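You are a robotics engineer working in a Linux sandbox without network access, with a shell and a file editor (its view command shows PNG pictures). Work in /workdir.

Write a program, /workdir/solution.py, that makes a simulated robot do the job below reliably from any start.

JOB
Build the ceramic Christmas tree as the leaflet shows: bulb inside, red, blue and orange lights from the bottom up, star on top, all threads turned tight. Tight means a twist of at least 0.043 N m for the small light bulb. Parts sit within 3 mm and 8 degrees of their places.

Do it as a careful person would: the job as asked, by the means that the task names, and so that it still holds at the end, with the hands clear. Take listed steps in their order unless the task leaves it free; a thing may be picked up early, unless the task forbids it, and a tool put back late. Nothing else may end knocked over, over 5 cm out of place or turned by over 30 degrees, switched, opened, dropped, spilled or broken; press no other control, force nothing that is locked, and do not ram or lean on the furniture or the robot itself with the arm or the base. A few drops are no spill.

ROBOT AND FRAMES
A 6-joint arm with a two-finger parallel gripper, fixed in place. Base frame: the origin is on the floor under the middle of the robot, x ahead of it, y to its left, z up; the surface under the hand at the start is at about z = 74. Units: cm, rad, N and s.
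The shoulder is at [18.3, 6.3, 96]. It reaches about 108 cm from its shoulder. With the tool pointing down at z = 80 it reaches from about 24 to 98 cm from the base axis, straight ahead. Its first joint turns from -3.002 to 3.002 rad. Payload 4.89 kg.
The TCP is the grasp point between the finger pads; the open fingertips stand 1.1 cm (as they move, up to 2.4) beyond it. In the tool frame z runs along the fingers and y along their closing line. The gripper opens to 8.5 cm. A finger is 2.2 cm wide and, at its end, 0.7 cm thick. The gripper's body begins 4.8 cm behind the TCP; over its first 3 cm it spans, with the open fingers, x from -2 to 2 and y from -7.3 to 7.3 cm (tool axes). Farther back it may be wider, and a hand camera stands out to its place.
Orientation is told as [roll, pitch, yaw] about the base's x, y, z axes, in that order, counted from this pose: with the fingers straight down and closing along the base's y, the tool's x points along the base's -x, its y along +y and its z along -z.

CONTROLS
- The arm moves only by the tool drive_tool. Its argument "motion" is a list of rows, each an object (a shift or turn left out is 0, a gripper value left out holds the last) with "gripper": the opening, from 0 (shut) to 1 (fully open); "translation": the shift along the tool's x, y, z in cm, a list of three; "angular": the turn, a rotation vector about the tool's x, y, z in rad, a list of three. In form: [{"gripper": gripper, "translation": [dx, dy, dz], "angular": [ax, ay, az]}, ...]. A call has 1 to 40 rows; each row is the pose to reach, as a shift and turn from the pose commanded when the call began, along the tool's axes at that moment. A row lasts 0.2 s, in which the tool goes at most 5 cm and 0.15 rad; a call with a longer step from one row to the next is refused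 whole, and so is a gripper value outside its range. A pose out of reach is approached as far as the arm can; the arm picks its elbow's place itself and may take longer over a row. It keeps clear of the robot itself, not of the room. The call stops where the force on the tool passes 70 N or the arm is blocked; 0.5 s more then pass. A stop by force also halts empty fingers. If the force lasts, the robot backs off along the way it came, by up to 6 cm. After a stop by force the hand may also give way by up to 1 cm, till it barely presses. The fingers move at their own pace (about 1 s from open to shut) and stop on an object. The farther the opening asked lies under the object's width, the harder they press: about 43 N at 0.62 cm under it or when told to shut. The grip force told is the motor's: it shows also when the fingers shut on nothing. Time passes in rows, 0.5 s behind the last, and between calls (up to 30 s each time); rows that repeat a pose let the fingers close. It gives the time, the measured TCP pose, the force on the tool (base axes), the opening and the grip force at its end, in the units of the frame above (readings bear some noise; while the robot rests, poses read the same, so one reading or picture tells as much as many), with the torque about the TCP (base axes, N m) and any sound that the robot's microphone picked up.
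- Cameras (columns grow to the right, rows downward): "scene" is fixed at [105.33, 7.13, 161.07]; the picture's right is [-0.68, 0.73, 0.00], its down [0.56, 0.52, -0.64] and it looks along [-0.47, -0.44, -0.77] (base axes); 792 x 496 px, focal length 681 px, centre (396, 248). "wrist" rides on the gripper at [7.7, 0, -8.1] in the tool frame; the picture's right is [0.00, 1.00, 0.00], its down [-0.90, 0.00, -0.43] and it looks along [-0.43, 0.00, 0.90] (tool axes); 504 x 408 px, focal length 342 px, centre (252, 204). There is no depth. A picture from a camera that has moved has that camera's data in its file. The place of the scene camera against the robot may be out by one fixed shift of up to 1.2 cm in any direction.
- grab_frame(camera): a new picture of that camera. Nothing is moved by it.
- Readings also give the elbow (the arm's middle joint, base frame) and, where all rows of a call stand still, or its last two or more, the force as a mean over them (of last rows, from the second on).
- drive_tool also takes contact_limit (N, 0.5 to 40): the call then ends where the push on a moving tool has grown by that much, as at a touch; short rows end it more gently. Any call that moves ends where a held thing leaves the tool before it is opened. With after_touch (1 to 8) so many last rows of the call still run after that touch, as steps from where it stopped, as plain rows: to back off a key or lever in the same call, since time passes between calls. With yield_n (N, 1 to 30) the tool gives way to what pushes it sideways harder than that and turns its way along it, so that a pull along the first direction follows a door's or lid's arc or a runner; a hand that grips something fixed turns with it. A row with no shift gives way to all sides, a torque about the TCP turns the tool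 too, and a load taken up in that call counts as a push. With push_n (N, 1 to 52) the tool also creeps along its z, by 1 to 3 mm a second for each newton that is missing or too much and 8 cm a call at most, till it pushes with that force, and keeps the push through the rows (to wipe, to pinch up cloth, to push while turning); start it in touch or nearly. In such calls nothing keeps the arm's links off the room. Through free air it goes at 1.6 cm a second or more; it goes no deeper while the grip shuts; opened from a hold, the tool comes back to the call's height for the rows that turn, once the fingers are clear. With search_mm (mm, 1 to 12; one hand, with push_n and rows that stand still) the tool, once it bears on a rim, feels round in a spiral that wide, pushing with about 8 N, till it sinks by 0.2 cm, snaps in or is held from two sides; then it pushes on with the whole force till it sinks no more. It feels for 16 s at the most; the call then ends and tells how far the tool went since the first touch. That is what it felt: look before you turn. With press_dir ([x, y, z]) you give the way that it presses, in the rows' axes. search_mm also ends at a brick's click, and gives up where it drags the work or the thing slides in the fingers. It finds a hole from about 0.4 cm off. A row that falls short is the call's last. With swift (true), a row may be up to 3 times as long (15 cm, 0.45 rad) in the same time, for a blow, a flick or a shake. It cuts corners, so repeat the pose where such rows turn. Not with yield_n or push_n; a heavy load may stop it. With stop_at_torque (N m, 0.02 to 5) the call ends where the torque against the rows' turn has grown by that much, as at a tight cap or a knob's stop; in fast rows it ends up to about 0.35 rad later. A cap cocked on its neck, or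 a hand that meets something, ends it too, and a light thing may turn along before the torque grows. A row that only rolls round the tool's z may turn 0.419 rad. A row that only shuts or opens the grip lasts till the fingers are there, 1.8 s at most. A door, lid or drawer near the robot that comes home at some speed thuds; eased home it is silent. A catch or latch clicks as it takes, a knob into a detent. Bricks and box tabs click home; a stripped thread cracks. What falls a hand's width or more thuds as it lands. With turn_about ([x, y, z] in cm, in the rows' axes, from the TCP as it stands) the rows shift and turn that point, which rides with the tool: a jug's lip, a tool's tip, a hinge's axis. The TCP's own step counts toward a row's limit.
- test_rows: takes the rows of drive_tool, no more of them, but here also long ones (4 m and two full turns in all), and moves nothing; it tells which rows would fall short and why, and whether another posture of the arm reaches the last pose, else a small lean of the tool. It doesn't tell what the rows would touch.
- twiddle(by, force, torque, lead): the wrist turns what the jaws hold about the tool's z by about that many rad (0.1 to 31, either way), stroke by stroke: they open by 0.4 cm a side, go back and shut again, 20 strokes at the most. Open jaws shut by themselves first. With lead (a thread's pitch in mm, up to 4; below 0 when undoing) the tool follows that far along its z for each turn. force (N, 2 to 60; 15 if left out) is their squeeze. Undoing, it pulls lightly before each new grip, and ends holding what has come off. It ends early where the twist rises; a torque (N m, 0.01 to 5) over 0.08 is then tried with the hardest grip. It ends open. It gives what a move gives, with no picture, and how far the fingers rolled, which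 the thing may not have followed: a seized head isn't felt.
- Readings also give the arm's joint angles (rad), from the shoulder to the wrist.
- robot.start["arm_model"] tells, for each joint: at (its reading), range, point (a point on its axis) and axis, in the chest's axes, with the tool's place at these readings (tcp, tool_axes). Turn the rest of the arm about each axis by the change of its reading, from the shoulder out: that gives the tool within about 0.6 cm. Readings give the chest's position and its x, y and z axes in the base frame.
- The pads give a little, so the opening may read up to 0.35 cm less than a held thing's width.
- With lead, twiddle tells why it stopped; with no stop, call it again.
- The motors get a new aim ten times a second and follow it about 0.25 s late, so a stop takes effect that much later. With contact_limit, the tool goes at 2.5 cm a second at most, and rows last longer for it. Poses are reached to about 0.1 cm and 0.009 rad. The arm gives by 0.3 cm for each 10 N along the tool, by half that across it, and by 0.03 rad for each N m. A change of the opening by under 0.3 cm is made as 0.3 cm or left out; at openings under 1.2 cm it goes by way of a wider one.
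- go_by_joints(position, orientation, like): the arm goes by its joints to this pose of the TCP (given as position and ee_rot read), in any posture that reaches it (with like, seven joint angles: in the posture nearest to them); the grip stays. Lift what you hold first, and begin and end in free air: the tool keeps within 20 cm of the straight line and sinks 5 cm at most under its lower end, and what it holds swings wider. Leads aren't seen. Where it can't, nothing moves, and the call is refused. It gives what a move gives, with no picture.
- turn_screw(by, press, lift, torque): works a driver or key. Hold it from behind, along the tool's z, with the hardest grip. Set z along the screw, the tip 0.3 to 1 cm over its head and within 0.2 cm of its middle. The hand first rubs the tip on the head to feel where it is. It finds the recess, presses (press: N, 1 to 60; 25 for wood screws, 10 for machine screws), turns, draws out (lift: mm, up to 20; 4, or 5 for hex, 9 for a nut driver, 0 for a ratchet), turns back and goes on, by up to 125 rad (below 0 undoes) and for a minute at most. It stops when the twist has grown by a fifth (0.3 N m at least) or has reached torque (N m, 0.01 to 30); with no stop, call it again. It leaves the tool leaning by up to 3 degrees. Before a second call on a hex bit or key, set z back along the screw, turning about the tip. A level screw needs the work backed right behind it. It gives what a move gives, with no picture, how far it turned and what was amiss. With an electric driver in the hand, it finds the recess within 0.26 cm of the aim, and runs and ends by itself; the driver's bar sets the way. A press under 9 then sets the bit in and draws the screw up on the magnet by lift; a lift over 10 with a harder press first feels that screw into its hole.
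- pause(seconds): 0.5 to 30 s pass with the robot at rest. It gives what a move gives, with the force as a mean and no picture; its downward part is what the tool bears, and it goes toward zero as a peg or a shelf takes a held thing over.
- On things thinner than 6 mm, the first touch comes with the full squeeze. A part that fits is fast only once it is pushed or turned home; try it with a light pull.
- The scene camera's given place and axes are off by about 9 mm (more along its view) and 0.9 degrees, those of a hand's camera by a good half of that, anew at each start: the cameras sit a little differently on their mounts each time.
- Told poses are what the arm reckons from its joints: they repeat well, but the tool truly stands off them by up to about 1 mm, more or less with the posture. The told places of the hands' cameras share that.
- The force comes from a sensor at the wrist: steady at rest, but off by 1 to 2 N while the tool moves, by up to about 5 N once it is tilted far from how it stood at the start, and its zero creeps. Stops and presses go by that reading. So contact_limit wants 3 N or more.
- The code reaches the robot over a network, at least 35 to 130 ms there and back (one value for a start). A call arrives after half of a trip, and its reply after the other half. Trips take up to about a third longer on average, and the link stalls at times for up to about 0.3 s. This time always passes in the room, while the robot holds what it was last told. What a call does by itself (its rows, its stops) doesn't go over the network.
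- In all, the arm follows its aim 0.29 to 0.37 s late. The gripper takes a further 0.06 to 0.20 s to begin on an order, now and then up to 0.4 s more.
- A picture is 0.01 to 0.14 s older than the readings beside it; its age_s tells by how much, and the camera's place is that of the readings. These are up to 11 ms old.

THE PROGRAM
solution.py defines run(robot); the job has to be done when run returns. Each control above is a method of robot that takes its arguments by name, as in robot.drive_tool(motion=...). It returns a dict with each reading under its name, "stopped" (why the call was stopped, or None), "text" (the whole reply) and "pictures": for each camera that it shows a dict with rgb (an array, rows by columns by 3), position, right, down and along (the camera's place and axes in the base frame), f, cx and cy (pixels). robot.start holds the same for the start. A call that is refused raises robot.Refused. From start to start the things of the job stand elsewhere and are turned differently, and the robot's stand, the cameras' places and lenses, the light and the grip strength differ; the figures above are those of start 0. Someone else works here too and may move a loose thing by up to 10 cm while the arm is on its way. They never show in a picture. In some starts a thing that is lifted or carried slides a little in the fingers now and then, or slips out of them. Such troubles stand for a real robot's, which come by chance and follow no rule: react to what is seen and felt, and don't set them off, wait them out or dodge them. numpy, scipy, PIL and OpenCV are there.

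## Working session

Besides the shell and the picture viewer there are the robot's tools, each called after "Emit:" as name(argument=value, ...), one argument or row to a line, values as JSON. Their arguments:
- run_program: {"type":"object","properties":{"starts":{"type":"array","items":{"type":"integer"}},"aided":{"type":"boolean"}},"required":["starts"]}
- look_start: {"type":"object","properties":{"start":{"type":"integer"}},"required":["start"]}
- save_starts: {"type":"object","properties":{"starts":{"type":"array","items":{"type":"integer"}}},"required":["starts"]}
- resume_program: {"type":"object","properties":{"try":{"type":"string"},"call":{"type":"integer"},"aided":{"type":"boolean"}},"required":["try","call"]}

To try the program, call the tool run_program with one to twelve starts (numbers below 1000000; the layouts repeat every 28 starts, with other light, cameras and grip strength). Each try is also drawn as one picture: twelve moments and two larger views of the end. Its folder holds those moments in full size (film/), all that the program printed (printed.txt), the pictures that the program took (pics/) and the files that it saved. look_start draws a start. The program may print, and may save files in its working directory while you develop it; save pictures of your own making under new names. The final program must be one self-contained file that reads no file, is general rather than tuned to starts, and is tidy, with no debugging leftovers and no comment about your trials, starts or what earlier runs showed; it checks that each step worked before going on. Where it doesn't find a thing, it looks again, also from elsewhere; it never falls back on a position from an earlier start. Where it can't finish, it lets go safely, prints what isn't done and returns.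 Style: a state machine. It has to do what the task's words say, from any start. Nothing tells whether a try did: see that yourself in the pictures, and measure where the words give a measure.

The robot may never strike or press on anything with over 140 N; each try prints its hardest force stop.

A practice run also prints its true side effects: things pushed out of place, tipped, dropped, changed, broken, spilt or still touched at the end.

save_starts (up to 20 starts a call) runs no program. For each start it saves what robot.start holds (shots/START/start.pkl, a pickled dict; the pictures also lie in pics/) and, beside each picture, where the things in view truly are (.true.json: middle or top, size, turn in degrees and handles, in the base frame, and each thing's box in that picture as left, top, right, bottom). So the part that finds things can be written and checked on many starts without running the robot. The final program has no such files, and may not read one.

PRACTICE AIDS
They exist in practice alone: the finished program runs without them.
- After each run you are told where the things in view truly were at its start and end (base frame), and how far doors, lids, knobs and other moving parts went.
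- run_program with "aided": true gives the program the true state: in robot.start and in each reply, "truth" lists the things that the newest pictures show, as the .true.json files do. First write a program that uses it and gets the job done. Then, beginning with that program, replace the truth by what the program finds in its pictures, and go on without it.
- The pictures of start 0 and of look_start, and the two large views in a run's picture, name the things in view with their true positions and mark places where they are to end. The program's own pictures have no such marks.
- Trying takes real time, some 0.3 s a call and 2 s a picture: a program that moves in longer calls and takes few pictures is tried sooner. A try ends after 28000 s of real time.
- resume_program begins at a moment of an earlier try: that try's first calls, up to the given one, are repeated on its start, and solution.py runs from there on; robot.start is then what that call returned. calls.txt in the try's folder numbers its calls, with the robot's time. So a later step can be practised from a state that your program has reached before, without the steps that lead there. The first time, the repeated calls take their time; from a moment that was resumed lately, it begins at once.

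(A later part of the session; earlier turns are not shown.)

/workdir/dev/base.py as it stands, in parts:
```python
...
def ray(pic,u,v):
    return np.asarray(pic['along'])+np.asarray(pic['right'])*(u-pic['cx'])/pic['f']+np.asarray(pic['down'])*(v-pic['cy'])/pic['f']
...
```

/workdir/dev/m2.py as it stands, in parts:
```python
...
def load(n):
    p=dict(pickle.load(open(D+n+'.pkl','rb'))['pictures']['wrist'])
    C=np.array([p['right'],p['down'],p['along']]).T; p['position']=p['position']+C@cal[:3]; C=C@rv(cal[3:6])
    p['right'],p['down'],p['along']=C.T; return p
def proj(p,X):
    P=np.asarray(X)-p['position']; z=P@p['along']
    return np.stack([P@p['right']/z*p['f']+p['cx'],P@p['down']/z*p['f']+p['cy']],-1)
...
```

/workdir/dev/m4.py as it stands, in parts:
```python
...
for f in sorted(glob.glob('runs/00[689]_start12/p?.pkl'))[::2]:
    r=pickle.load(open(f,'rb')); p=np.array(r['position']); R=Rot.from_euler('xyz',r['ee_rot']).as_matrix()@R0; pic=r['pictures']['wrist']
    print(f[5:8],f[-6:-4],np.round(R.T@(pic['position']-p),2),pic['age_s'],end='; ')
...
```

View /workdir/tmp/a.png

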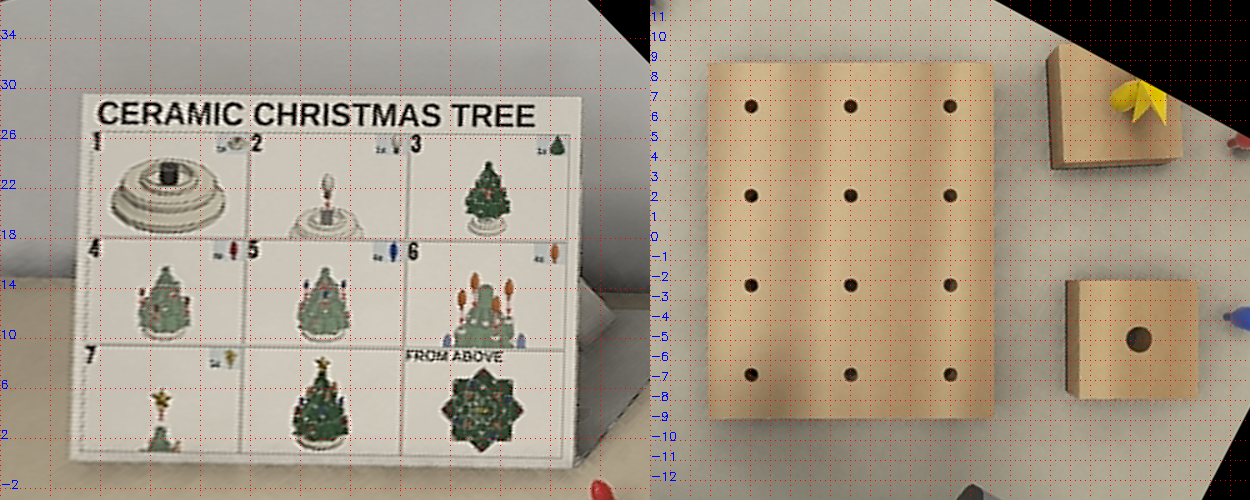

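```bash
cd /workdir
cat > dev/m5.py <<'E'
import sys; sys.path.insert(0,'dev')
from m2 import *
from collections import defaultdict
S=defaultdict(list)
for s in range(28):
    st=pickle.load(open(f'shots/{s}/start.pkl','rb'))
    th=json.load(open(f'shots/{s}/pics/000_scene.true.json'))['things']
    f=np.array(th[0]['centre']); P=np.array([t['centre'] for t in th if 'peg' in t['name']]); b=[t for t in th if 'bulb' in t['name']][0]['centre']
    d=np.sort(np.linalg.norm(P[:,:2]-f[:2],axis=1)); dd=np.linalg.norm(P[:,None,:2]-P[None,:,:2],axis=2)+99*np.eye(len(P))
    print(s,'r%.0f'%np.hypot(f[0]-6,f[1]),np.round(d[:2],1),'pp%.1f'%dd.min(),'pb%.1f'%np.linalg.norm(P[:,:2]-b[:2],axis=1).min(),'maxr%.0f'%np.hypot(P[:,0]-6,P[:,1]).max(),end=' | ')
    for cam in ('scene','wrist'):
        im=st['pictures'][cam]['rgb'].astype(float)+4; th=json.load(open(f'shots/{s}/pics/000_{cam}.true.json'))['things']; L=np.stack([np.log(im[...,0]/im[...,1]),np.log(im[...,2]/im[...,1]),im[...,1]],-1)
        for t in th:
            if 'box' not in t: continue
            x0,y0,x1,y1=t['box']; v=L[y0:y1,x0:x1].reshape(-1,3)
            if len(v)<20: continue
            n=t['name'].split()[0] if 'peg' in t['name'] else t['name']
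            key={'red':v[:,0],'orange':v[:,0],'blue':v[:,1],'tree star':-v[:,1],'ceramic tree':-v[:,0]}.get(n,v[:,2])
            S[cam,n].append(np.median(v[key>=np.percentile(key,75 if n!='tree star' else 88)],0))
            if 'peg' in t['name']: S[cam,'table',s].append(np.median(L[max(0,y0-6):y1+6,max(0,x0-6):x1+6].reshape(-1,3),0))
        if (cam,'table',s) in S: S[cam,'table'].append(np.median(S.pop((cam,'table',s)),0))
print()
for k,v in sorted(S.items()):
    v=np.array(v); print(k,len(v),*[np.round(np.percentile(v[:,i],[2,50,98]),2) for i in range(3)])
E
python3 dev/m5.py
```

```text
0 r79 [13.  13.8] pp5.1 pb12.4 maxr86 | 1 r85 [11.9 12.2] pp3.4 pb5.1 maxr93 | 2 r80 [13.9 16.9] pp6.5 pb10.7 maxr88 | 3 r79 [11.6 12.9] pp5.0 pb9.8 maxr87 | 4 r89 [14.4 14.5] pp4.0 pb8.8 maxr92 | 5 r76 [11.2 13.1] pp3.6 pb8.5 maxr76 | 6 r77 [17.3 19.8] pp3.8 pb13.8 maxr95 | 7 r79 [14.7 15.7] pp3.6 pb5.2 maxr78 | 8 r81 [13.7 14.8] pp5.6 pb12.3 maxr89 | 9 r76 [18.9 20.3] pp4.0 pb6.7 maxr87 | 10 r83 [12.9 14.6] pp3.8 pb7.0 maxr97 | 11 r80 [14.2 15.3] pp3.2 pb9.4 maxr79 | 12 r77 [13.1 14.7] pp3.8 pb19.5 maxr90 | 13 r78 [12.8 15.1] pp3.4 pb9.5 maxr87 | 14 r80 [12.2 13.4] pp4.5 pb16.1 maxr75 | 15 r87 [15.1 15.5] pp5.0 pb12.1 maxr92 | 16 r85 [14.1 15.1] pp5.7 pb16.7 maxr95 | 17 r95 [13.  14.7] pp4.3 pb10.4 maxr83 | 18 r83 [10.2 14.1] pp3.9 pb22.7 maxr97 | 19 r66 [11.  12.3] pp3.5 pb6.1 maxr79 | 20 r85 [11.1 13.1] pp4.3 pb11.8 maxr93 | 21 r77 [11.4 13.5] pp4.3 pb7.0 maxr87 | 22 r72 [17.2 17.2] pp4.6 pb6.0 maxr89 | 23 r84 [12.3 16.1] pp4.6 pb6.3 maxr102 | 24 r75 [13.  16.5] pp6.2 pb12.7 maxr92 | 25 r55 [10.9 11.4] pp4.4 pb17.0 maxr75 | 26 r85 [13.6 13.9] pp5.3 pb12.2 maxr97 | 27 r80 [10.9 11.6] pp3.8 pb5.2 maxr83 | 
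('scene', 'blue') 110 [-0.4  -0.29 -0.15] [0.65 0.72 0.8 ] [44.18 61.   81.82]
('scene', 'ceramic tree') 28 [-0.67 -0.58 -0.5 ] [-0.61 -0.56 -0.5 ] [57.7  65.   82.84]
('scene', 'ceramic tree foot') 28 [-0.    0.03  0.08] [-0.11 -0.08 -0.03] [178.  210.  250.9]
('scene', 'orange') 112 [0.59 0.65 0.75] [-1.31 -0.97 -0.77] [ 57.27  81.25 108.46]
('scene', 'peg') 1 [0.18 0.18 0.18] [-0.38 -0.38 -0.38] [149. 149. 149.]
('scene', 'red') 110 [1.07 1.21 1.44] [-0.35 -0.18 -0.1 ] [28.18 39.   50.82]
('scene', 'small light bulb') 28 [-0.02  0.02  0.07] [-0.09 -0.05 -0.01] [178.54 216.   247.66]
('scene', 'table') 28 [0.05 0.09 0.14] [-0.21 -0.18 -0.15] [119.04 144.62 181.62]
('scene', 'tree star') 28 [0.18 0.24 0.35] [-2.73 -2.05 -1.66] [ 89.19 121.   165.2 ]
('wrist', 'blue') 50 [-0.42 -0.27 -0.02] [0.34 0.71 0.81] [46.98 59.   76.02]
('wrist', 'ceramic tree') 13 [-0.65 -0.54 -0.04] [-0.58 -0.52 -0.32] [50.44 68.   86.08]
('wrist', 'ceramic tree foot') 18 [-0.03  0.02  0.09] [-0.11 -0.08 -0.05] [165.4  199.   236.66]
('wrist', 'orange') 57 [0.55 0.65 0.72] [-1.22 -0.99 -0.61] [ 61.06  80.   103.7 ]
('wrist', 'peg') 1 [0.23 0.23 0.23] [-0.34 -0.34 -0.34] [140. 140. 140.]
('wrist', 'red') 49 [0.97 1.18 1.37] [-0.25 -0.17 -0.09] [31.   38.   50.36]
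('wrist', 'small light bulb') 10 [0.   0.02 0.09] [-0.18 -0.06 -0.03] [128.48 194.   218.56]
('wrist', 'table') 22 [0.04 0.09 0.14] [-0.2  -0.17 -0.14] [103.8  145.   177.65]
('wrist', 'tree star') 13 [0.2  0.22 0.29] [-2.84 -2.19 -1.51] [ 86.68 133.   156.96]
```

```bash
cd /workdir
cat > dev/m6.py <<'E'
import sys; sys.path.insert(0,'dev')
from m2 import *
from m3 import rect,side
pics=[load('t%d'%k) for k in range(8)]; O=np.array([66.17,20.57,74])
# photo-hull: carve with non-table colour, folded by 90 deg symmetry
rr,zz=np.meshgrid(np.arange(0,11,.04),np.arange(21,-.2,-.04)); out=[]
for ang in (0,22.5,45,67.5):
    ok=np.ones(rr.shape,bool); wh=np.zeros(rr.shape); n=0
    for k in range(4):
        a=np.radians(11+ang+90*k); X=O+np.stack([rr*np.cos(a),rr*np.sin(a),zz],-1)
        for p in pics:
            im=cv2.GaussianBlur(p['rgb'].astype('f4'),(0,0),.6)+4; A=np.log(im[...,0]/im[...,1]); B=np.log(im[...,2]/im[...,1])
            tb=((abs(A-.05)<.06)&(abs(B+.18)<.05)&(im[...,1]>80)).astype('u1'); tb=cv2.morphologyEx(tb,cv2.MORPH_OPEN,np.ones((5,5)))
            uv=(proj(p,X)-.5).astype('f4'); ok&=cv2.remap(tb,uv[...,0],uv[...,1],0)==0
            wh+=cv2.remap(((A>-.1)&(im[...,1]>110)).astype('u1'),uv[...,0],uv[...,1],0); n+=1
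    im=np.dstack([ok*90+ok*(wh/n)**2*165]*3).astype('u1'); im[::25,::3]=(0,0,255); im[::3,::25]=(0,0,255); im[25::125]=(0,255,0); im[:,::125]=(0,255,0); out.append(im)
f=[load('f%d'%k) for k in range(4)]; F=np.array([82.67,-6.38,74]); o2=[]
for p in (f[1],f[2]):
    im=cv2.resize(p['rgb'][:,:,::-1],None,fx=2,fy=2,interpolation=cv2.INTER_CUBIC)
    for r,z in ((7.2,0.1),(7.2,.8),(6.0,3.4),(3.35,3.6),(2.8,4.6),(1.2,5.7),(1.2,3.6)):
        t=np.linspace(0,6.283,50); uv=proj(p,F+np.c_[r*np.cos(t),r*np.sin(t),z+0*t])*2
        for u in uv: im[int(u[1]):int(u[1])+2,int(u[0]):int(u[0])+2]=(0,0,255)
    o2.append(im[130:660,230:780])
cv2.imwrite('tmp/a.png',np.vstack([np.hstack(out),np.hstack(o2)]))
E
python3 dev/m6.py
```

```text
(no output)
```

View /workdir/tmp/a.png

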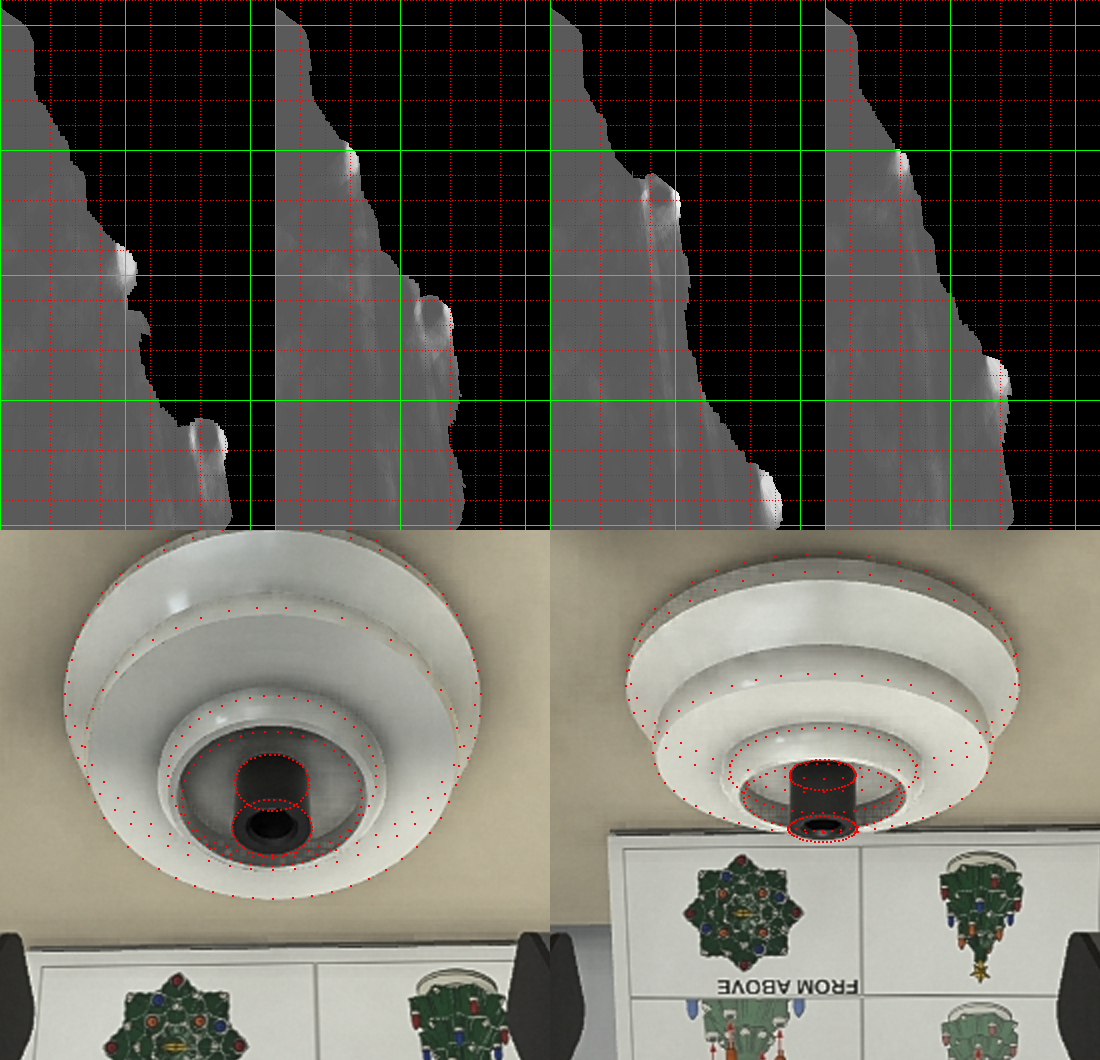

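```bash
cd /workdir; mkdir -p src; cat > src/a_geometry.py <<'E'
"""Builds the ceramic Christmas tree: bulb, tree, red, blue and orange lights, star.

The hand camera is calibrated on the holes of the peg board. Every part is found by colour,
then measured by fitting its known shape to the edges in the pictures. Grasps and paths are
checked against a model of the arm and of all that stands on the table. `Builder` is the state
machine. Units are cm, rad and N, in the base frame unless said otherwise.
"""

import functools
import itertools

import cv2
import numpy as np
from scipy.optimize import least_squares
from scipy.spatial import cKDTree
from scipy.spatial.transform import Rotation


class Setback(Exception):
    """A step did not work out; the table has to be looked over before going on."""


# ---------------------------------------------------------------------------------------------
# Geometry
# ---------------------------------------------------------------------------------------------

UP = np.array([0.0, 0.0, 1.0])
FINGERS_DOWN = np.diag([-1.0, 1.0, -1.0])


def norm(vectors):
    return np.linalg.norm(vectors, axis=-1)


def unit(vectors):
    vectors = np.asarray(vectors, float)
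    return vectors / np.maximum(norm(vectors), 1e-9)[..., None]


def wrap(angle, period=2 * np.pi):
    return (angle + period / 2) % period - period / 2


def bearing(vector):
    return np.arctan2(vector[1], vector[0])


def level(angle):
    """The horizontal unit vector with this bearing."""
    return np.array([np.cos(angle), np.sin(angle), 0.0])


def apart(a, b):
    """Horizontal distance."""
    return norm(np.asarray(a)[..., :2] - np.asarray(b)[..., :2])


def angle_between(a, b):
    return np.arccos(np.clip(np.sum(unit(a) * unit(b), -1), -1.0, 1.0))


def rotation(vector):
    return Rotation.from_rotvec(vector).as_matrix()


def rotation_vector(matrix):
    return Rotation.from_matrix(matrix).as_rotvec()


def swing(start, end):
    """The smallest rotation that takes one direction to another."""
    return rotation(unit(np.cross(start, end)) * angle_between(start, end))


def hand_axes(heading, lean=0.0):
    """Tool axes with the camera behind the heading; a positive lean points the fingers ahead."""
    return rotation(heading * UP) @ rotation([0.0, -lean, 0.0]) @ FINGERS_DOWN


class Pose:
    """A position `p` with axes `R`; `@` composes poses or maps points."""

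    def __init__(self, p=(0.0, 0.0, 0.0), R=None):
        self.p = np.array(p, float)
        self.R = np.eye(3) if R is None else np.array(R, float)

    def __matmul__(self, other):
        if isinstance(other, Pose):
            return Pose(self @ other.p, self.R @ other.R)
        return np.asarray(other, float) @ self.R.T + self.p

    def inverse(self):
        return Pose(-self.p @ self.R, self.R.T)

    def shifted(self, shift):
        return Pose(self.p + shift, self.R)

    def turned(self, matrix, pivot):
        return Pose(pivot + matrix @ (self.p - pivot), matrix @ self.R)

    @property
    def axis(self):
        return self.R[:, 2]

    @property
    def tilt(self):
        return angle_between(self.axis, UP)

    @property
    def yaw(self):
        return bearing(self.R[:, 0])


def upright(position, yaw=0.0):
    return Pose(position, rotation(yaw * UP))


def line(start, end, spacing):
    start, end = np.asarray(start, float), np.asarray(end, float)
    return np.linspace(start, end, int(np.ceil(norm(end - start) / spacing)) + 1)


def ring(radius, z, count=28):
    angles = np.arange(count) * 2 * np.pi / count
    return np.c_[radius * np.cos(angles), radius * np.sin(angles), np.full(count, z)]


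def rings(profile):
    """Corner points of the solid of revolution with this (radius, z) profile."""
    return np.vstack([ring(radius, z) for radius, z in profile])


def shell(profile, spacing):
    """Points spread over the surface of a solid of revolution."""
    steps = np.vstack([line(a, b, spacing) for a, b in zip(profile, profile[1:])])
    return np.vstack([ring(r, z, int(2 * np.pi * r / spacing) + 1) for r, z in steps])


def slab(length, width, height, spacing=0.5):
    """Points spread over the top and the sides of a box that stands on the origin."""
    grid = np.array([[x, y, z] for x in line([-length / 2], [length / 2], spacing)[:, 0]
                     for y in line([-width / 2], [width / 2], spacing)[:, 0]
                     for z in line([0.0], [height], spacing)[:, 0]])
    return grid[(np.abs(grid) > np.array([length / 2, width / 2, height]) - 1e-6).any(1)]


E
cat > src/b_parts.py <<'E'
# ---------------------------------------------------------------------------------------------
# The parts. Each has its origin at its lower end and its z axis upward, as it is when built in.
# ---------------------------------------------------------------------------------------------

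class Kind:
    """What a part looks like, what room it takes and how it is held."""

    def __init__(self, name, surface, outline=(), colour=None, spot=0.0, area=(0.0, 0.0),
                 grip_at=0.0, width=0.0, squeeze=0.0, balls=(), stem=0.0):
        self.name = name
        self.surface = surface      # points on its surface
        self.outline = outline      # convex pieces as (corner points, colour)
        self.colour = colour        # the colour by which it is found
        self.spot = spot            # height of the middle of that colour
        self.area = area            # least and most of that colour that a camera sees, cm^2
        self.grip_at = grip_at      # height at which the pads take it
        self.width = width          # opening when held
        self.squeeze = squeeze      # opening asked for to hold it
        self.balls = np.array(balls, float).reshape(-1, 4)  # spheres that cover it when carried
        self.stem = stem            # length of the end that goes into a hole


class Thing:
    """A part at a place."""

    def __init__(self, kind, pose):
        self.kind = kind
        self.pose = pose

    @property
    def spot(self):
        return self.pose @ (self.kind.spot * UP)

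    @property
    def grip_point(self):
        return self.pose @ (self.kind.grip_at * UP)

    @property
    def surface(self):
        return self.pose @ self.kind.surface


def light_kind(colour):
    stem = [(0.2, 0.0), (0.24, 0.1), (0.24, 1.2)]
    head = [(0.52, 1.15), (0.6, 1.6), (0.63, 2.1), (0.58, 2.6), (0.42, 3.15), (0.22, 3.58),
            (0.04, 3.8)]
    return Kind(colour + " light", shell(stem + head, 0.35),
                [(rings(head), colour), (rings(stem), colour)], colour, spot=2.15,
                area=(0.7, 4.6), grip_at=2.15, width=1.28, squeeze=0.75, stem=1.15,
                balls=[(0, 0, 0.3, 0.3), (0, 0, 0.8, 0.3), (0, 0, 1.8, 0.7), (0, 0, 3.0, 0.7)])


def bulb_kind():
    thread = [(0.25, 0.0), (0.55, 0.3), (0.6, 0.6), (0.6, 1.6)]
    glass = [(0.62, 1.6), (1.0, 2.2), (1.19, 3.0), (1.19, 3.6), (1.0, 4.4), (0.62, 4.95),
             (0.1, 5.2)]
    return Kind("bulb", shell(thread + glass, 0.4),
                [(rings(glass), "white"), (rings(thread), "brass")], "brass", spot=0.85,
                area=(0.5, 2.8), grip_at=3.15, width=2.2, squeeze=1.85, stem=0.9,
                balls=[(0, 0, 0.6, 0.65), (0, 0, 1.4, 0.7), (0, 0, 2.8, 1.2), (0, 0, 4.0, 1.2)])


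def star_kind():
    """The star lies in its own x-z plane."""
    middle = 4.2 * UP
    stalk = [(0.5, 1.2), (0.6, 1.5), (0.6, 2.6), (0.35, 3.3)]
    pin = [(0.22, 0.0), (0.27, 0.1), (0.27, 1.25)]
    hub = [middle + [0.0, 0.55, 0.0], middle - [0.0, 0.55, 0.0]]

    def corner(step, radius):
        return middle + radius * np.array([np.sin(step * np.pi / 5), 0, np.cos(step * np.pi / 5)])

    rays = [np.array([corner(k - 1, 1.05), corner(k, 2.5), corner(k + 1, 1.05)] + hub)
            for k in range(0, 10, 2)]
    edges = [line(ray[1], other, 0.4) for ray in rays for other in ray]
    return Kind("star", np.vstack(edges + [shell(pin + stalk, 0.4)]),
                [(piece, "yellow") for piece in rays + [rings(stalk), rings(pin)]], "yellow",
                spot=3.7, area=(1.5, 12.0), grip_at=4.2, width=1.16, squeeze=0.6, stem=1.25,
                balls=[(0, 0, 0.35, 0.35), (0, 0, 1.8, 0.7), (0, 0, 4.2, 2.5)])


SEAT_HEIGHT = 3.55      # the foot's shoulder, which the tree stands on
SOCKET_HEIGHT = 5.7     # rim of the bulb's socket
THREAD_LENGTH = 1.6     # how deep the bulb sits when it is screwed home
FOOT_RADIUS = 7.2


def foot_kind():
    body = [(7.1, 0.0), (FOOT_RADIUS, 0.9), (6.0, SEAT_HEIGHT)]
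    top = [(3.35, SEAT_HEIGHT), (3.1, 4.7), (2.8, 4.7), (2.8, 3.6)]
    socket = [(1.2, 3.6), (1.2, SOCKET_HEIGHT)]
    return Kind("foot", shell(body + top + socket + [(0.7, SOCKET_HEIGHT)], 0.5),
                [(rings(body), "white"), (rings(socket), "dark")],
                grip_at=5.1, width=2.4, squeeze=0.0)


TREE_HEIGHT = 19.9
TREE_RADIUS = 9.4
TIERS = {"red": (8.27, 3.6, 0.0), "blue": (6.28, 8.64, np.pi / 8),
         "orange": (4.38, 13.24, np.pi / 4)}   # radius, height and bearing of the first socket
SOCKETS = [(colour, radius * level(angle + k * np.pi / 2) + z * UP)
           for colour, (radius, z, angle) in TIERS.items() for k in range(4)]
SOCKET_RADIUS = 0.42


def tree_kind():
    heights = [0.0, 2.0, 3.7, 6.1, 8.0, 8.8, 10.5, 13.3, 15.0, 17.3, TREE_HEIGHT]
    along_branch = [TREE_RADIUS, 8.8, 7.0, 5.7, 5.3, 5.2, 5.5, 3.4, 2.7, 1.3, 1.3]
    between_branches = [7.6, 7.3, 7.2, 7.4, 5.5, 5.0, 4.4, 3.4, 3.0, 1.3, 1.3]
    surface = [ring(0.7, TREE_HEIGHT, 8)]
    for z in np.linspace(0.0, TREE_HEIGHT, 36):
        on, off = np.interp(z, heights, along_branch), np.interp(z, heights, between_branches)
        points = ring(1.0, z, 16 * int(np.ceil(max(on, off) / 1.6)))
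        share = np.abs(wrap(bearing(points.T), np.pi / 4)) / (np.pi / 8)
        points[:, :2] *= (on + (off - on) * share)[:, None]
        surface.append(points)
    surface += [place + shell([(0.8, -2.5), (0.75, 0.05)], 0.5) for _, place in SOCKETS]
    neck = rings([(1.28, 17.3), (1.28, 19.7), (1.1, TREE_HEIGHT)])
    crown = rings([(2.7, 15.2), (1.35, 17.5)])
    balls = [(*point, 2.2) for point in ring(7.4, 2.0, 16)]
    balls += [(0, 0, 6.5, 6.5), (0, 0, 11.0, 5.5), (0, 0, 2.0, 2.0)]
    return Kind("tree", np.vstack(surface), [(neck, "green"), (crown, "green")],
                grip_at=18.9, width=2.64, squeeze=0.0, balls=balls)


WOOD_HEIGHT = 2.0
BOARD_HOLES = np.array([[x, y, WOOD_HEIGHT] for x in (-6.75, -2.25, 2.25, 6.75)
                        for y in (-5.0, 0.0, 5.0)])
BOARD_HOLE_RADIUS = 0.35
LEAFLET_SLOPE = np.array([0.0, np.cos(1.08), np.sin(1.08)])
LEAFLET_TREES = [(13.1, 4.1), (0.0, 4.0), (-13.2, 12.6), (0.0, 12.6), (13.2, 11.5), (13.2, 21.0)]
LEAFLET_BLANKS = [(x, up) for x in (-18.5, -6.6, 6.6, 19.0) for up in (4.0, 12.6)]


def on_leaflet(across, up):
    return np.array([across, 0.0, 0.0]) + up * LEAFLET_SLOPE


def leaflet_kind():
    """Its origin is the middle of the lower edge; it leans back along its own y."""
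    front = [line(on_leaflet(x, 0.0), on_leaflet(x, 30.0), 1.0) for x in np.linspace(-21, 21, 43)]
    stand = [line([x, y, 0.0], [x, y, 1.8 * min(y, 14.0)], 2.0)
             for x in (-21.0, 21.0) for y in np.arange(2.0, 20.0, 2.0)]
    return Kind("leaflet", np.vstack(front + stand))


LIGHTS = {colour: light_kind(colour) for colour in TIERS}
BULB, STAR, FOOT, TREE = bulb_kind(), star_kind(), foot_kind(), tree_kind()
SMALL_KINDS = [*LIGHTS.values(), BULB, STAR]
BOARD = Kind("board", slab(17.9, 14.3, WOOD_HEIGHT))
BLOCK = Kind("block", slab(6.1, 6.1, WOOD_HEIGHT))
LEAFLET = leaflet_kind()


E
cat > src/c_vision.py <<'E'
# ---------------------------------------------------------------------------------------------
# Pictures
# ---------------------------------------------------------------------------------------------

TABLE_CHROMA = np.array([0.09, -0.18])      # log(R/G) and log(B/G) of the table top
TABLE_BRIGHTNESS = 145.0
CONTRASTS = {"red": (1.0, -1.25, 0.0), "orange": (1.0, -1.25, 0.0), "blue": (-0.5, -0.55, 1.0),
             "yellow": (0.0, 1.0, -1.4), "brass": (0.3, 0.7, -1.5), "green": (-1.6, 1.5, 0.0),
             "white": (-0.6, 0.0, 1.0), "dark": (-0.2, -0.3, -0.2)}


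def chroma(image):
    logs = np.log(image + 4.0)
    return logs[..., 0] - logs[..., 1], logs[..., 2] - logs[..., 1]


def sample(image, pixels):
    pixels = np.asarray(pixels, np.float32)
    return cv2.remap(image, pixels[..., 0], pixels[..., 1], cv2.INTER_LINEAR,
                     borderMode=cv2.BORDER_REPLICATE)


def paint_hull(canvas, pixels):
    hull = cv2.convexHull(np.round(np.asarray(pixels) * 16).astype(np.int32))
    cv2.fillConvexPoly(canvas, hull, 1, shift=4)


class Camera:
    """What is learnt about a camera: how it sits on its mount, and its colour balance."""

    def __init__(self):
        self.mount = Pose()
        self.gain = np.ones(3, np.float32)

    def balance(self, pictures):
        """Scale the channels so that the table top gets its usual colour."""
        pixels = np.vstack([cv2.blur(picture.rgb, (5, 5))[::6, ::6].reshape(-1, 3)
                            for picture in pictures]).astype(np.float32)
        colours, middle = np.stack(chroma(pixels), 1), TABLE_CHROMA
        for window in (0.08, 0.06, 0.04, 0.04):
            table = (norm(colours - middle) < window) & (pixels[:, 1] > 60)
            if table.mean() < 0.06:
                return
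            middle = np.median(colours[table], 0)
        red, blue = np.exp(TABLE_CHROMA - middle)
        self.gain = np.float32([red, 1.0, blue]) * TABLE_BRIGHTNESS / np.median(pixels[table, 1])
        for picture in pictures:
            picture.forget()


class Picture:
    """A picture with its camera's geometry and the colour masks drawn from it."""

    def __init__(self, data, camera, fingers=()):
        self.rgb, self.camera = data["rgb"], camera
        self.told = Pose(data["position"], np.c_[data["right"], data["down"], data["along"]])
        self.focal = data["f"]
        self.centre = np.array([data["cx"], data["cy"]]) - 0.5
        self.size = np.array(self.rgb.shape[1::-1])
        hidden = np.zeros(self.rgb.shape[:2], np.uint8)
        for corners in fingers:
            paint_hull(hidden, self.project(corners))
        self.hidden = hidden > 0
        self.forget()

    def forget(self):
        self._masks, self._contrasts = None, {}

    @property
    def pose(self):
        return self.told @ self.camera.mount

    def depth(self, points):
        return (self.pose.inverse() @ points)[..., 2]

    def project(self, points):
        local = self.pose.inverse() @ points
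        return local[..., :2] / np.maximum(local[..., 2:], 0.5) * self.focal + self.centre

    def rays(self, pixels):
        flat = (np.asarray(pixels, float) - self.centre) / self.focal
        return unit(np.concatenate([flat, np.ones_like(flat[..., :1])], -1) @ self.pose.R.T)

    def on_plane(self, pixels, z):
        rays, eye = self.rays(pixels), self.pose.p
        return eye + rays * ((z - eye[2]) / np.minimum(rays[..., 2:], -1e-3))

    def lookup(self, image, pixels):
        index = np.clip(np.round(pixels), 0, self.size - 1).astype(int)
        return image[index[..., 1], index[..., 0]]

    def open_at(self, pixels, margin=2):
        """Which pixels lie in the picture and clear of the fingers."""
        inside = ((pixels >= margin) & (pixels < self.size - margin)).all(-1)
        return inside & ~self.lookup(self.hidden, pixels)

    def shows(self, points, margin=2):
        return self.open_at(self.project(points), margin) & (self.depth(points) > 3.0)

    def balanced(self):
        return cv2.GaussianBlur(self.rgb.astype(np.float32), (0, 0), 0.6) * self.camera.gain

    def mask(self, colour):
        if self._masks is None:
            image = self.balanced()
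            (a, b), light = chroma(image), image[..., 1] / TABLE_BRIGHTNESS
            golden = (a > 0.03) & (a < 0.46)
            self._masks = {
                "table": (np.abs(a - 0.09) < 0.07) & (np.abs(b + 0.185) < 0.06) & (light > 0.3),
                "white": (np.abs(a - 0.02) < 0.09) & (b > -0.125) & (b < 0.1) & (light > 0.45),
                "wood": (a > 0.15) & (a < 0.46) & (b < -0.27) & (b > -0.8),
                "green": (a < -0.13) & (b < -0.06) & (light < 1.1),
                "dark": (light < 0.4) & (np.abs(a) < 0.3) & (np.abs(b) < 0.35),
                "red": (a > 0.62) & (b > -0.1 - 0.45 * a),
                "orange": (a > 0.46) & (b < -0.1 - 0.7 * a) & (b < -0.55),
                "blue": (b > 0.3) & (b > a + 0.4) & (image[..., 2] > 30),
                "yellow": golden & (b < -1.05),
                "brass": golden & (b < -0.55),
            }
        return self._masks[colour]

    def contrast(self, colour):
        """An image that is bright on things of this colour and darker around them."""
        if colour not in self._contrasts:
            self._contrasts[colour] = self.balanced() @ np.float32(CONTRASTS[colour])
        return self._contrasts[colour]

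    def patches(self, colour):
        """Middles and areas (px^2) of the whole patches of a colour."""
        mask = cv2.morphologyEx(self.mask(colour).astype(np.uint8), cv2.MORPH_CLOSE,
                                np.ones((3, 3), np.uint8))
        _, _, stats, middles = cv2.connectedComponentsWithStats(mask)
        corner, extent, area = stats[:, :2], stats[:, 2:4], stats[:, 4]
        whole = (corner > 0).all(1) & (corner + extent < self.size).all(1) & (area >= 12)
        whole &= self.open_at(np.nan_to_num(middles))
        return middles[whole], area[whole]

    def dots(self):
        """Middles and diameters (px) of the dark, round spots on a brighter ground."""
        grey = self.balanced()[..., :2].mean(2)
        ground = cv2.morphologyEx(grey, cv2.MORPH_CLOSE,
                                  cv2.getStructuringElement(cv2.MORPH_ELLIPSE, (21, 21)))
        dark = ((grey < 0.55 * ground) & (ground > 55) & ~self.hidden).astype(np.uint8)
        count, labels, stats, _ = cv2.connectedComponentsWithStats(dark, connectivity=4)
        found = []
        for index in range(1, count):
            x, y, width, height, area = stats[index]
            if not (5 <= area <= 330 and area > 0.5 * width * height
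                    and 4 <= x < self.size[0] - width - 4 and 4 <= y < self.size[1] - height - 4):
                continue
            window = np.s_[y - 4:y + height + 4, x - 4:x + width + 4]
            spot = (labels[window] == index).astype(np.uint8)
            near = cv2.dilate(spot, np.ones((3, 3), np.uint8))
            rim = grey[window][cv2.dilate(spot, np.ones((5, 5), np.uint8)) > near]
            inner, outer = np.percentile(grey[window][spot > 0], 30), np.percentile(rim, 25)
            if np.percentile(rim, 10) < max(1.5 * inner, 50.0):
                continue
            moments = cv2.moments(near * np.clip(
                (0.9 * outer - grey[window]) / (0.9 * outer - 1.2 * inner), 0.0, 1.0))
            found.append([x - 4 + moments["m10"] / moments["m00"],
                          y - 4 + moments["m01"] / moments["m00"], max(width, height)])
        found = np.array(found).reshape(-1, 3)
        return found[:, :2], found[:, 2]


# ---------------------------------------------------------------------------------------------
# Fitting shapes to pictures
# ---------------------------------------------------------------------------------------------

def contour(picture, outline, pose):
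    """Points along a shape's silhouette: (in its own frame, pixels, outward normals, colour)."""
    hulls = []
    for corners, colour in outline:
        pixels = picture.project(pose @ corners).astype(np.float32)
        order = cv2.convexHull(pixels, returnPoints=False)[:, 0]
        hulls.append((corners[order], pixels[order], colour))
    for corners, pixels, colour in hulls:
        loop = np.r_[np.arange(len(pixels)), 0]
        run = np.r_[0.0, np.cumsum(norm(np.diff(pixels[loop], axis=0)))]
        marks = np.linspace(0.0, run[-1], int(np.clip(run[-1] / 2.5, 10, 70)), endpoint=False)
        points = np.stack([np.interp(marks, run, column) for column in corners[loop].T], 1)
        seen = picture.project(pose @ points)
        normals = unit(np.roll(seen, -1, 0) - np.roll(seen, 1, 0))[:, ::-1] * [1.0, -1.0]
        normals *= np.sign(np.sum(normals * (seen - seen.mean(0))))
        keep = picture.open_at(seen - 2.5 * normals, 6)
        for _, other, other_colour in hulls:
            if other is not pixels and other_colour == colour:
                keep &= np.array([cv2.pointPolygonTest(other, tuple(map(float, pixel)), False) < 0
                                  for pixel in seen + 1.2 * normals])
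        if keep.any():
            yield points[keep], seen[keep], normals[keep], colour


def edge_offsets(picture, pixels, normals, colour, reach):
    """How far along each normal the colour ends; NaN where no edge is seen."""
    steps = np.arange(-reach - 1.0, reach + 1.01, 0.5)
    spots = pixels[:, None] + steps[:, None] * normals[:, None]
    sideways = (normals[:, ::-1] * [1.0, -1.0])[:, None]
    profile = sum(sample(picture.contrast(colour), spots + k * sideways) for k in (-1, 0, 1)) / 3
    drop, steps = profile[:, :-2] - profile[:, 2:], steps[1:-1]
    weighted = drop * np.exp(-0.5 * (steps / reach) ** 2)
    peaks = (drop[:, 1:-1] >= drop[:, :-2]) & (drop[:, 1:-1] >= drop[:, 2:])
    best = np.argmax(weighted[:, 1:-1] * peaks, 1) + 1
    rows = np.arange(len(pixels))
    before, top, after = drop[rows, best - 1], drop[rows, best], drop[rows, best + 1]
    shift = 0.25 * (before - after) / np.minimum(before - 2 * top + after, -1e-6)
    return np.where((top > 3.5) & peaks[rows, best - 1], steps[best] + shift, np.nan)


def fit_shape(outline, pose, pictures, slack, reach=6.0, frame=None, start=None):
    """Move a shape onto its edges in the pictures.

    `slack` holds how far it may plausibly be from `pose`: three shifts along and three turns
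    about the axes of `frame`. Returns the pose and the share of the silhouette that fits.
    """
    frame = Pose(pose.p) if frame is None else frame
    scale = np.r_[slack, 0.4]       # the last unknown is a common bias of the edges, in pixels
    state = np.zeros(7)
    if start is not None:
        state[:3] = (start @ (pose.inverse() @ frame.p) - frame.p) @ frame.R
        state[3:6] = rotation_vector(start.R @ pose.R.T) @ frame.R

    def placed(values):
        return pose.turned(rotation(frame.R @ values[3:6]), frame.p).shifted(frame.R @ values[:3])

    share = 0.0
    for span in (reach, reach, max(reach / 2, 2.5), max(reach / 2, 2.5), 2.5, 2.5):
        current, rows, gaps, weights = placed(state), [], [], []
        nudged = [placed(state + 1e-3 * np.eye(7)[k]) for k in range(6)]
        for picture in pictures:
            for points, pixels, normals, colour in contour(picture, outline, current):
                slopes = [np.sum((picture.project(other @ points) - pixels) * normals, 1) / 1e-3
                          for other in nudged]
                rows.append(np.c_[np.stack(slopes, 1), np.ones(len(points))])
                gaps.append(edge_offsets(picture, pixels, normals, colour, span) - state[6])
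                weights.append(np.full(len(points), 0.6))
        if not rows:
            return current, 0.0
        rows, gaps, weights = np.vstack(rows), np.concatenate(gaps), np.concatenate(weights)
        found, step = np.isfinite(gaps), np.zeros(7)
        for _ in range(4):
            errors = gaps[found] - rows[found] @ step
            weighted = rows[found].T * weights[found] / (1 + (errors / (0.3 * span)) ** 2)
            step = np.linalg.solve(weighted @ rows[found] + np.diag(scale ** -2.0),
                                   weighted @ gaps[found] - state * scale ** -2.0)
        state += step
        share = np.sum(np.abs(gaps[found] - rows[found] @ step) < 1.2) / max(len(gaps), 12)
    return placed(state), share


def overlap(outline, pose, pictures):
    """Area (cm^2) of a shape that shows its colours, less the area that does not."""
    total = 0.0
    for picture in pictures:
        shapes = [(picture.project(pose @ corners), colour) for corners, colour in outline]
        everything = np.vstack([pixels for pixels, _ in shapes])
        low = np.clip(everything.min(0) - 1, 0, picture.size - 1).astype(int)
        high = np.clip(everything.max(0) + 2, low + 1, picture.size).astype(int)
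        window = np.s_[low[1]:high[1], low[0]:high[0]]
        for colour in {colour for _, colour in shapes}:
            canvas = np.zeros(picture.hidden[window].shape, np.uint8)
            for pixels in (pixels for pixels, other in shapes if other == colour):
                paint_hull(canvas, pixels - low)
            inside = picture.mask(colour)[window][(canvas > 0) & ~picture.hidden[window]]
            scale = picture.depth(pose.p) / picture.focal
            total += (1.6 * inside.sum() - 0.6 * inside.size) * scale ** 2
    return total / len(pictures)


def crossing(eyes, rays):
    """The point nearest to all these lines of sight."""
    across = np.eye(3) - rays[:, :, None] * rays[:, None, :]
    return np.linalg.solve(across.sum(0), np.einsum("nij,nj->i", across, eyes))


def triangulate(kind, pictures, lowest, highest):
    """Places at which patches of the kind's colour and size agree between pictures.

    Returns (place, pictures that show it), the best supported first.
    """
    sights = [(index, picture.pose.p, picture.rays(middle), area / picture.focal ** 2)
              for index, picture in enumerate(pictures)
              for middle, area in zip(*picture.patches(kind.colour))]
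    if len(sights) < 2:
        return []
    source, eyes, rays, solid = (np.array(column) for column in zip(*sights))
    along = np.array([pictures[index].pose.axis for index in source])

    def misses(place):
        offsets = place - eyes
        area = solid * np.sum(offsets * along, 1) ** 2 * np.sum(rays * along, 1)
        miss = norm(np.cross(offsets, rays)) / (0.25 + 0.08 * kind.area[1])
        return np.where((area > kind.area[0]) & (area < kind.area[1]), miss, np.inf)

    options = []
    for i, j in itertools.combinations(range(len(sights)), 2):
        normal = np.cross(rays[i], rays[j])
        if (source[i] == source[j] or norm(normal) < 0.17
                or abs((eyes[i] - eyes[j]) @ normal) > 1.5 * norm(normal)):
            continue
        place = crossing(eyes[[i, j]], rays[[i, j]])
        miss = misses(place)
        if lowest < place[2] < highest and max(miss[i], miss[j]) < 1.0:
            options.append((np.sum(1.5 - miss[miss < 1.0]), place, np.flatnonzero(miss < 1.0)))
    found, used = [], np.zeros(len(sights), bool)
    for _, place, members in sorted(options, key=lambda option: -option[0]):
        if len(set(source[members[~used[members]]])) >= 2:
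            used[members] = True
            views = [pictures[index] for index in sorted(set(source[members]))]
            found.append((crossing(eyes[members], rays[members]), views))
    return found


def resting_axes(kind):
    """A spread of the ways in which a small part can stand, lean or lie."""
    turns = [rotation(angle * UP) for angle in np.arange(16) * np.pi / 8]
    lying = [turn @ rotation([np.pi / 2, 0.0, 0.0]) for turn in turns]
    if kind is STAR:
        return turns[:8] + lying
    return [np.eye(3)] + lying + [turn @ rotation([0.6, 0.0, 0.0]) for turn in turns[::2]]


def measure_small(kind, place, pictures):
    """The pose of the small part whose colour shows at this place, and how well it fits."""
    pictures = sorted(pictures, key=lambda picture: picture.depth(place))[:3]
    guesses = [Pose(place - kind.spot * R[:, 2], R) for R in resting_axes(kind)]
    guesses.sort(key=lambda guess: -overlap(kind.outline, guess, pictures))
    reach = np.clip(0.5 * pictures[0].focal / pictures[0].depth(place), 3.0, 8.0)
    slack = (0.5, 0.5, 0.5, 0.4, 0.4, 0.4 if kind is STAR else 1e-3)
    fits = [fit_shape(kind.outline, guess, pictures, slack, reach, Pose(place, guess.R))
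            for guess in guesses[:3]]
    pose, share = max(fits, key=lambda fit: fit[1])
    filled = overlap(kind.outline, pose, pictures) > 0.5 * kind.area[0]
    return pose, share if filled else 0.0


def match_pattern(pattern, poses, sightings, tolerance):
    """Score each pose by how many pattern points have a sighting on them.

    A sighting is (picture, pixels, indices of the pattern points that the pixels may be).
    """
    points = np.array([pose @ pattern for pose in poses])
    scores = np.zeros(len(poses))
    for picture, pixels, indices in sightings:
        if len(pixels):
            gaps = cKDTree(pixels).query(picture.project(points[:, indices]))[0]
            gaps *= picture.depth(points[:, indices]) / picture.focal
            scores += np.clip(1 - (gaps / tolerance) ** 2, 0.0, None).sum(1)
    return scores


def pair_up(points, sightings, tolerance):
    """The (picture, pattern indices, pixels) of the sightings that lie on these points."""
    pairs = []
    for picture, pixels, indices in sightings:
        if len(pixels):
            indices = np.asarray(indices)
            gaps, nearest = cKDTree(pixels).query(picture.project(points[indices]))
            close = gaps * picture.depth(points[indices]) / picture.focal < tolerance
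            if close.any():
                pairs.append((picture, indices[close], pixels[nearest[close]]))
    return pairs


def fit_pattern(pattern, pose, sightings, slack, tolerances=(0.6, 0.3)):
    """Refine a pose on point sightings; returns it with the pairs that were used."""
    def placed(values):
        return Pose(pose.p + values[:3], rotation(values[3:]) @ pose.R)

    def errors(values):
        points = placed(values) @ pattern
        return np.concatenate([(picture.project(points[indices]) - pixels).ravel()
                               for picture, indices, pixels in pairs] + [0.6 * values / slack])

    state, pairs = np.zeros(6), []
    for tolerance in tolerances:
        pairs = pair_up(placed(state) @ pattern, sightings, tolerance)
        state = least_squares(errors, state, loss="soft_l1", f_scale=0.8, x_scale=slack).x
    return placed(state), pairs


E
```

```text
(no output)
```

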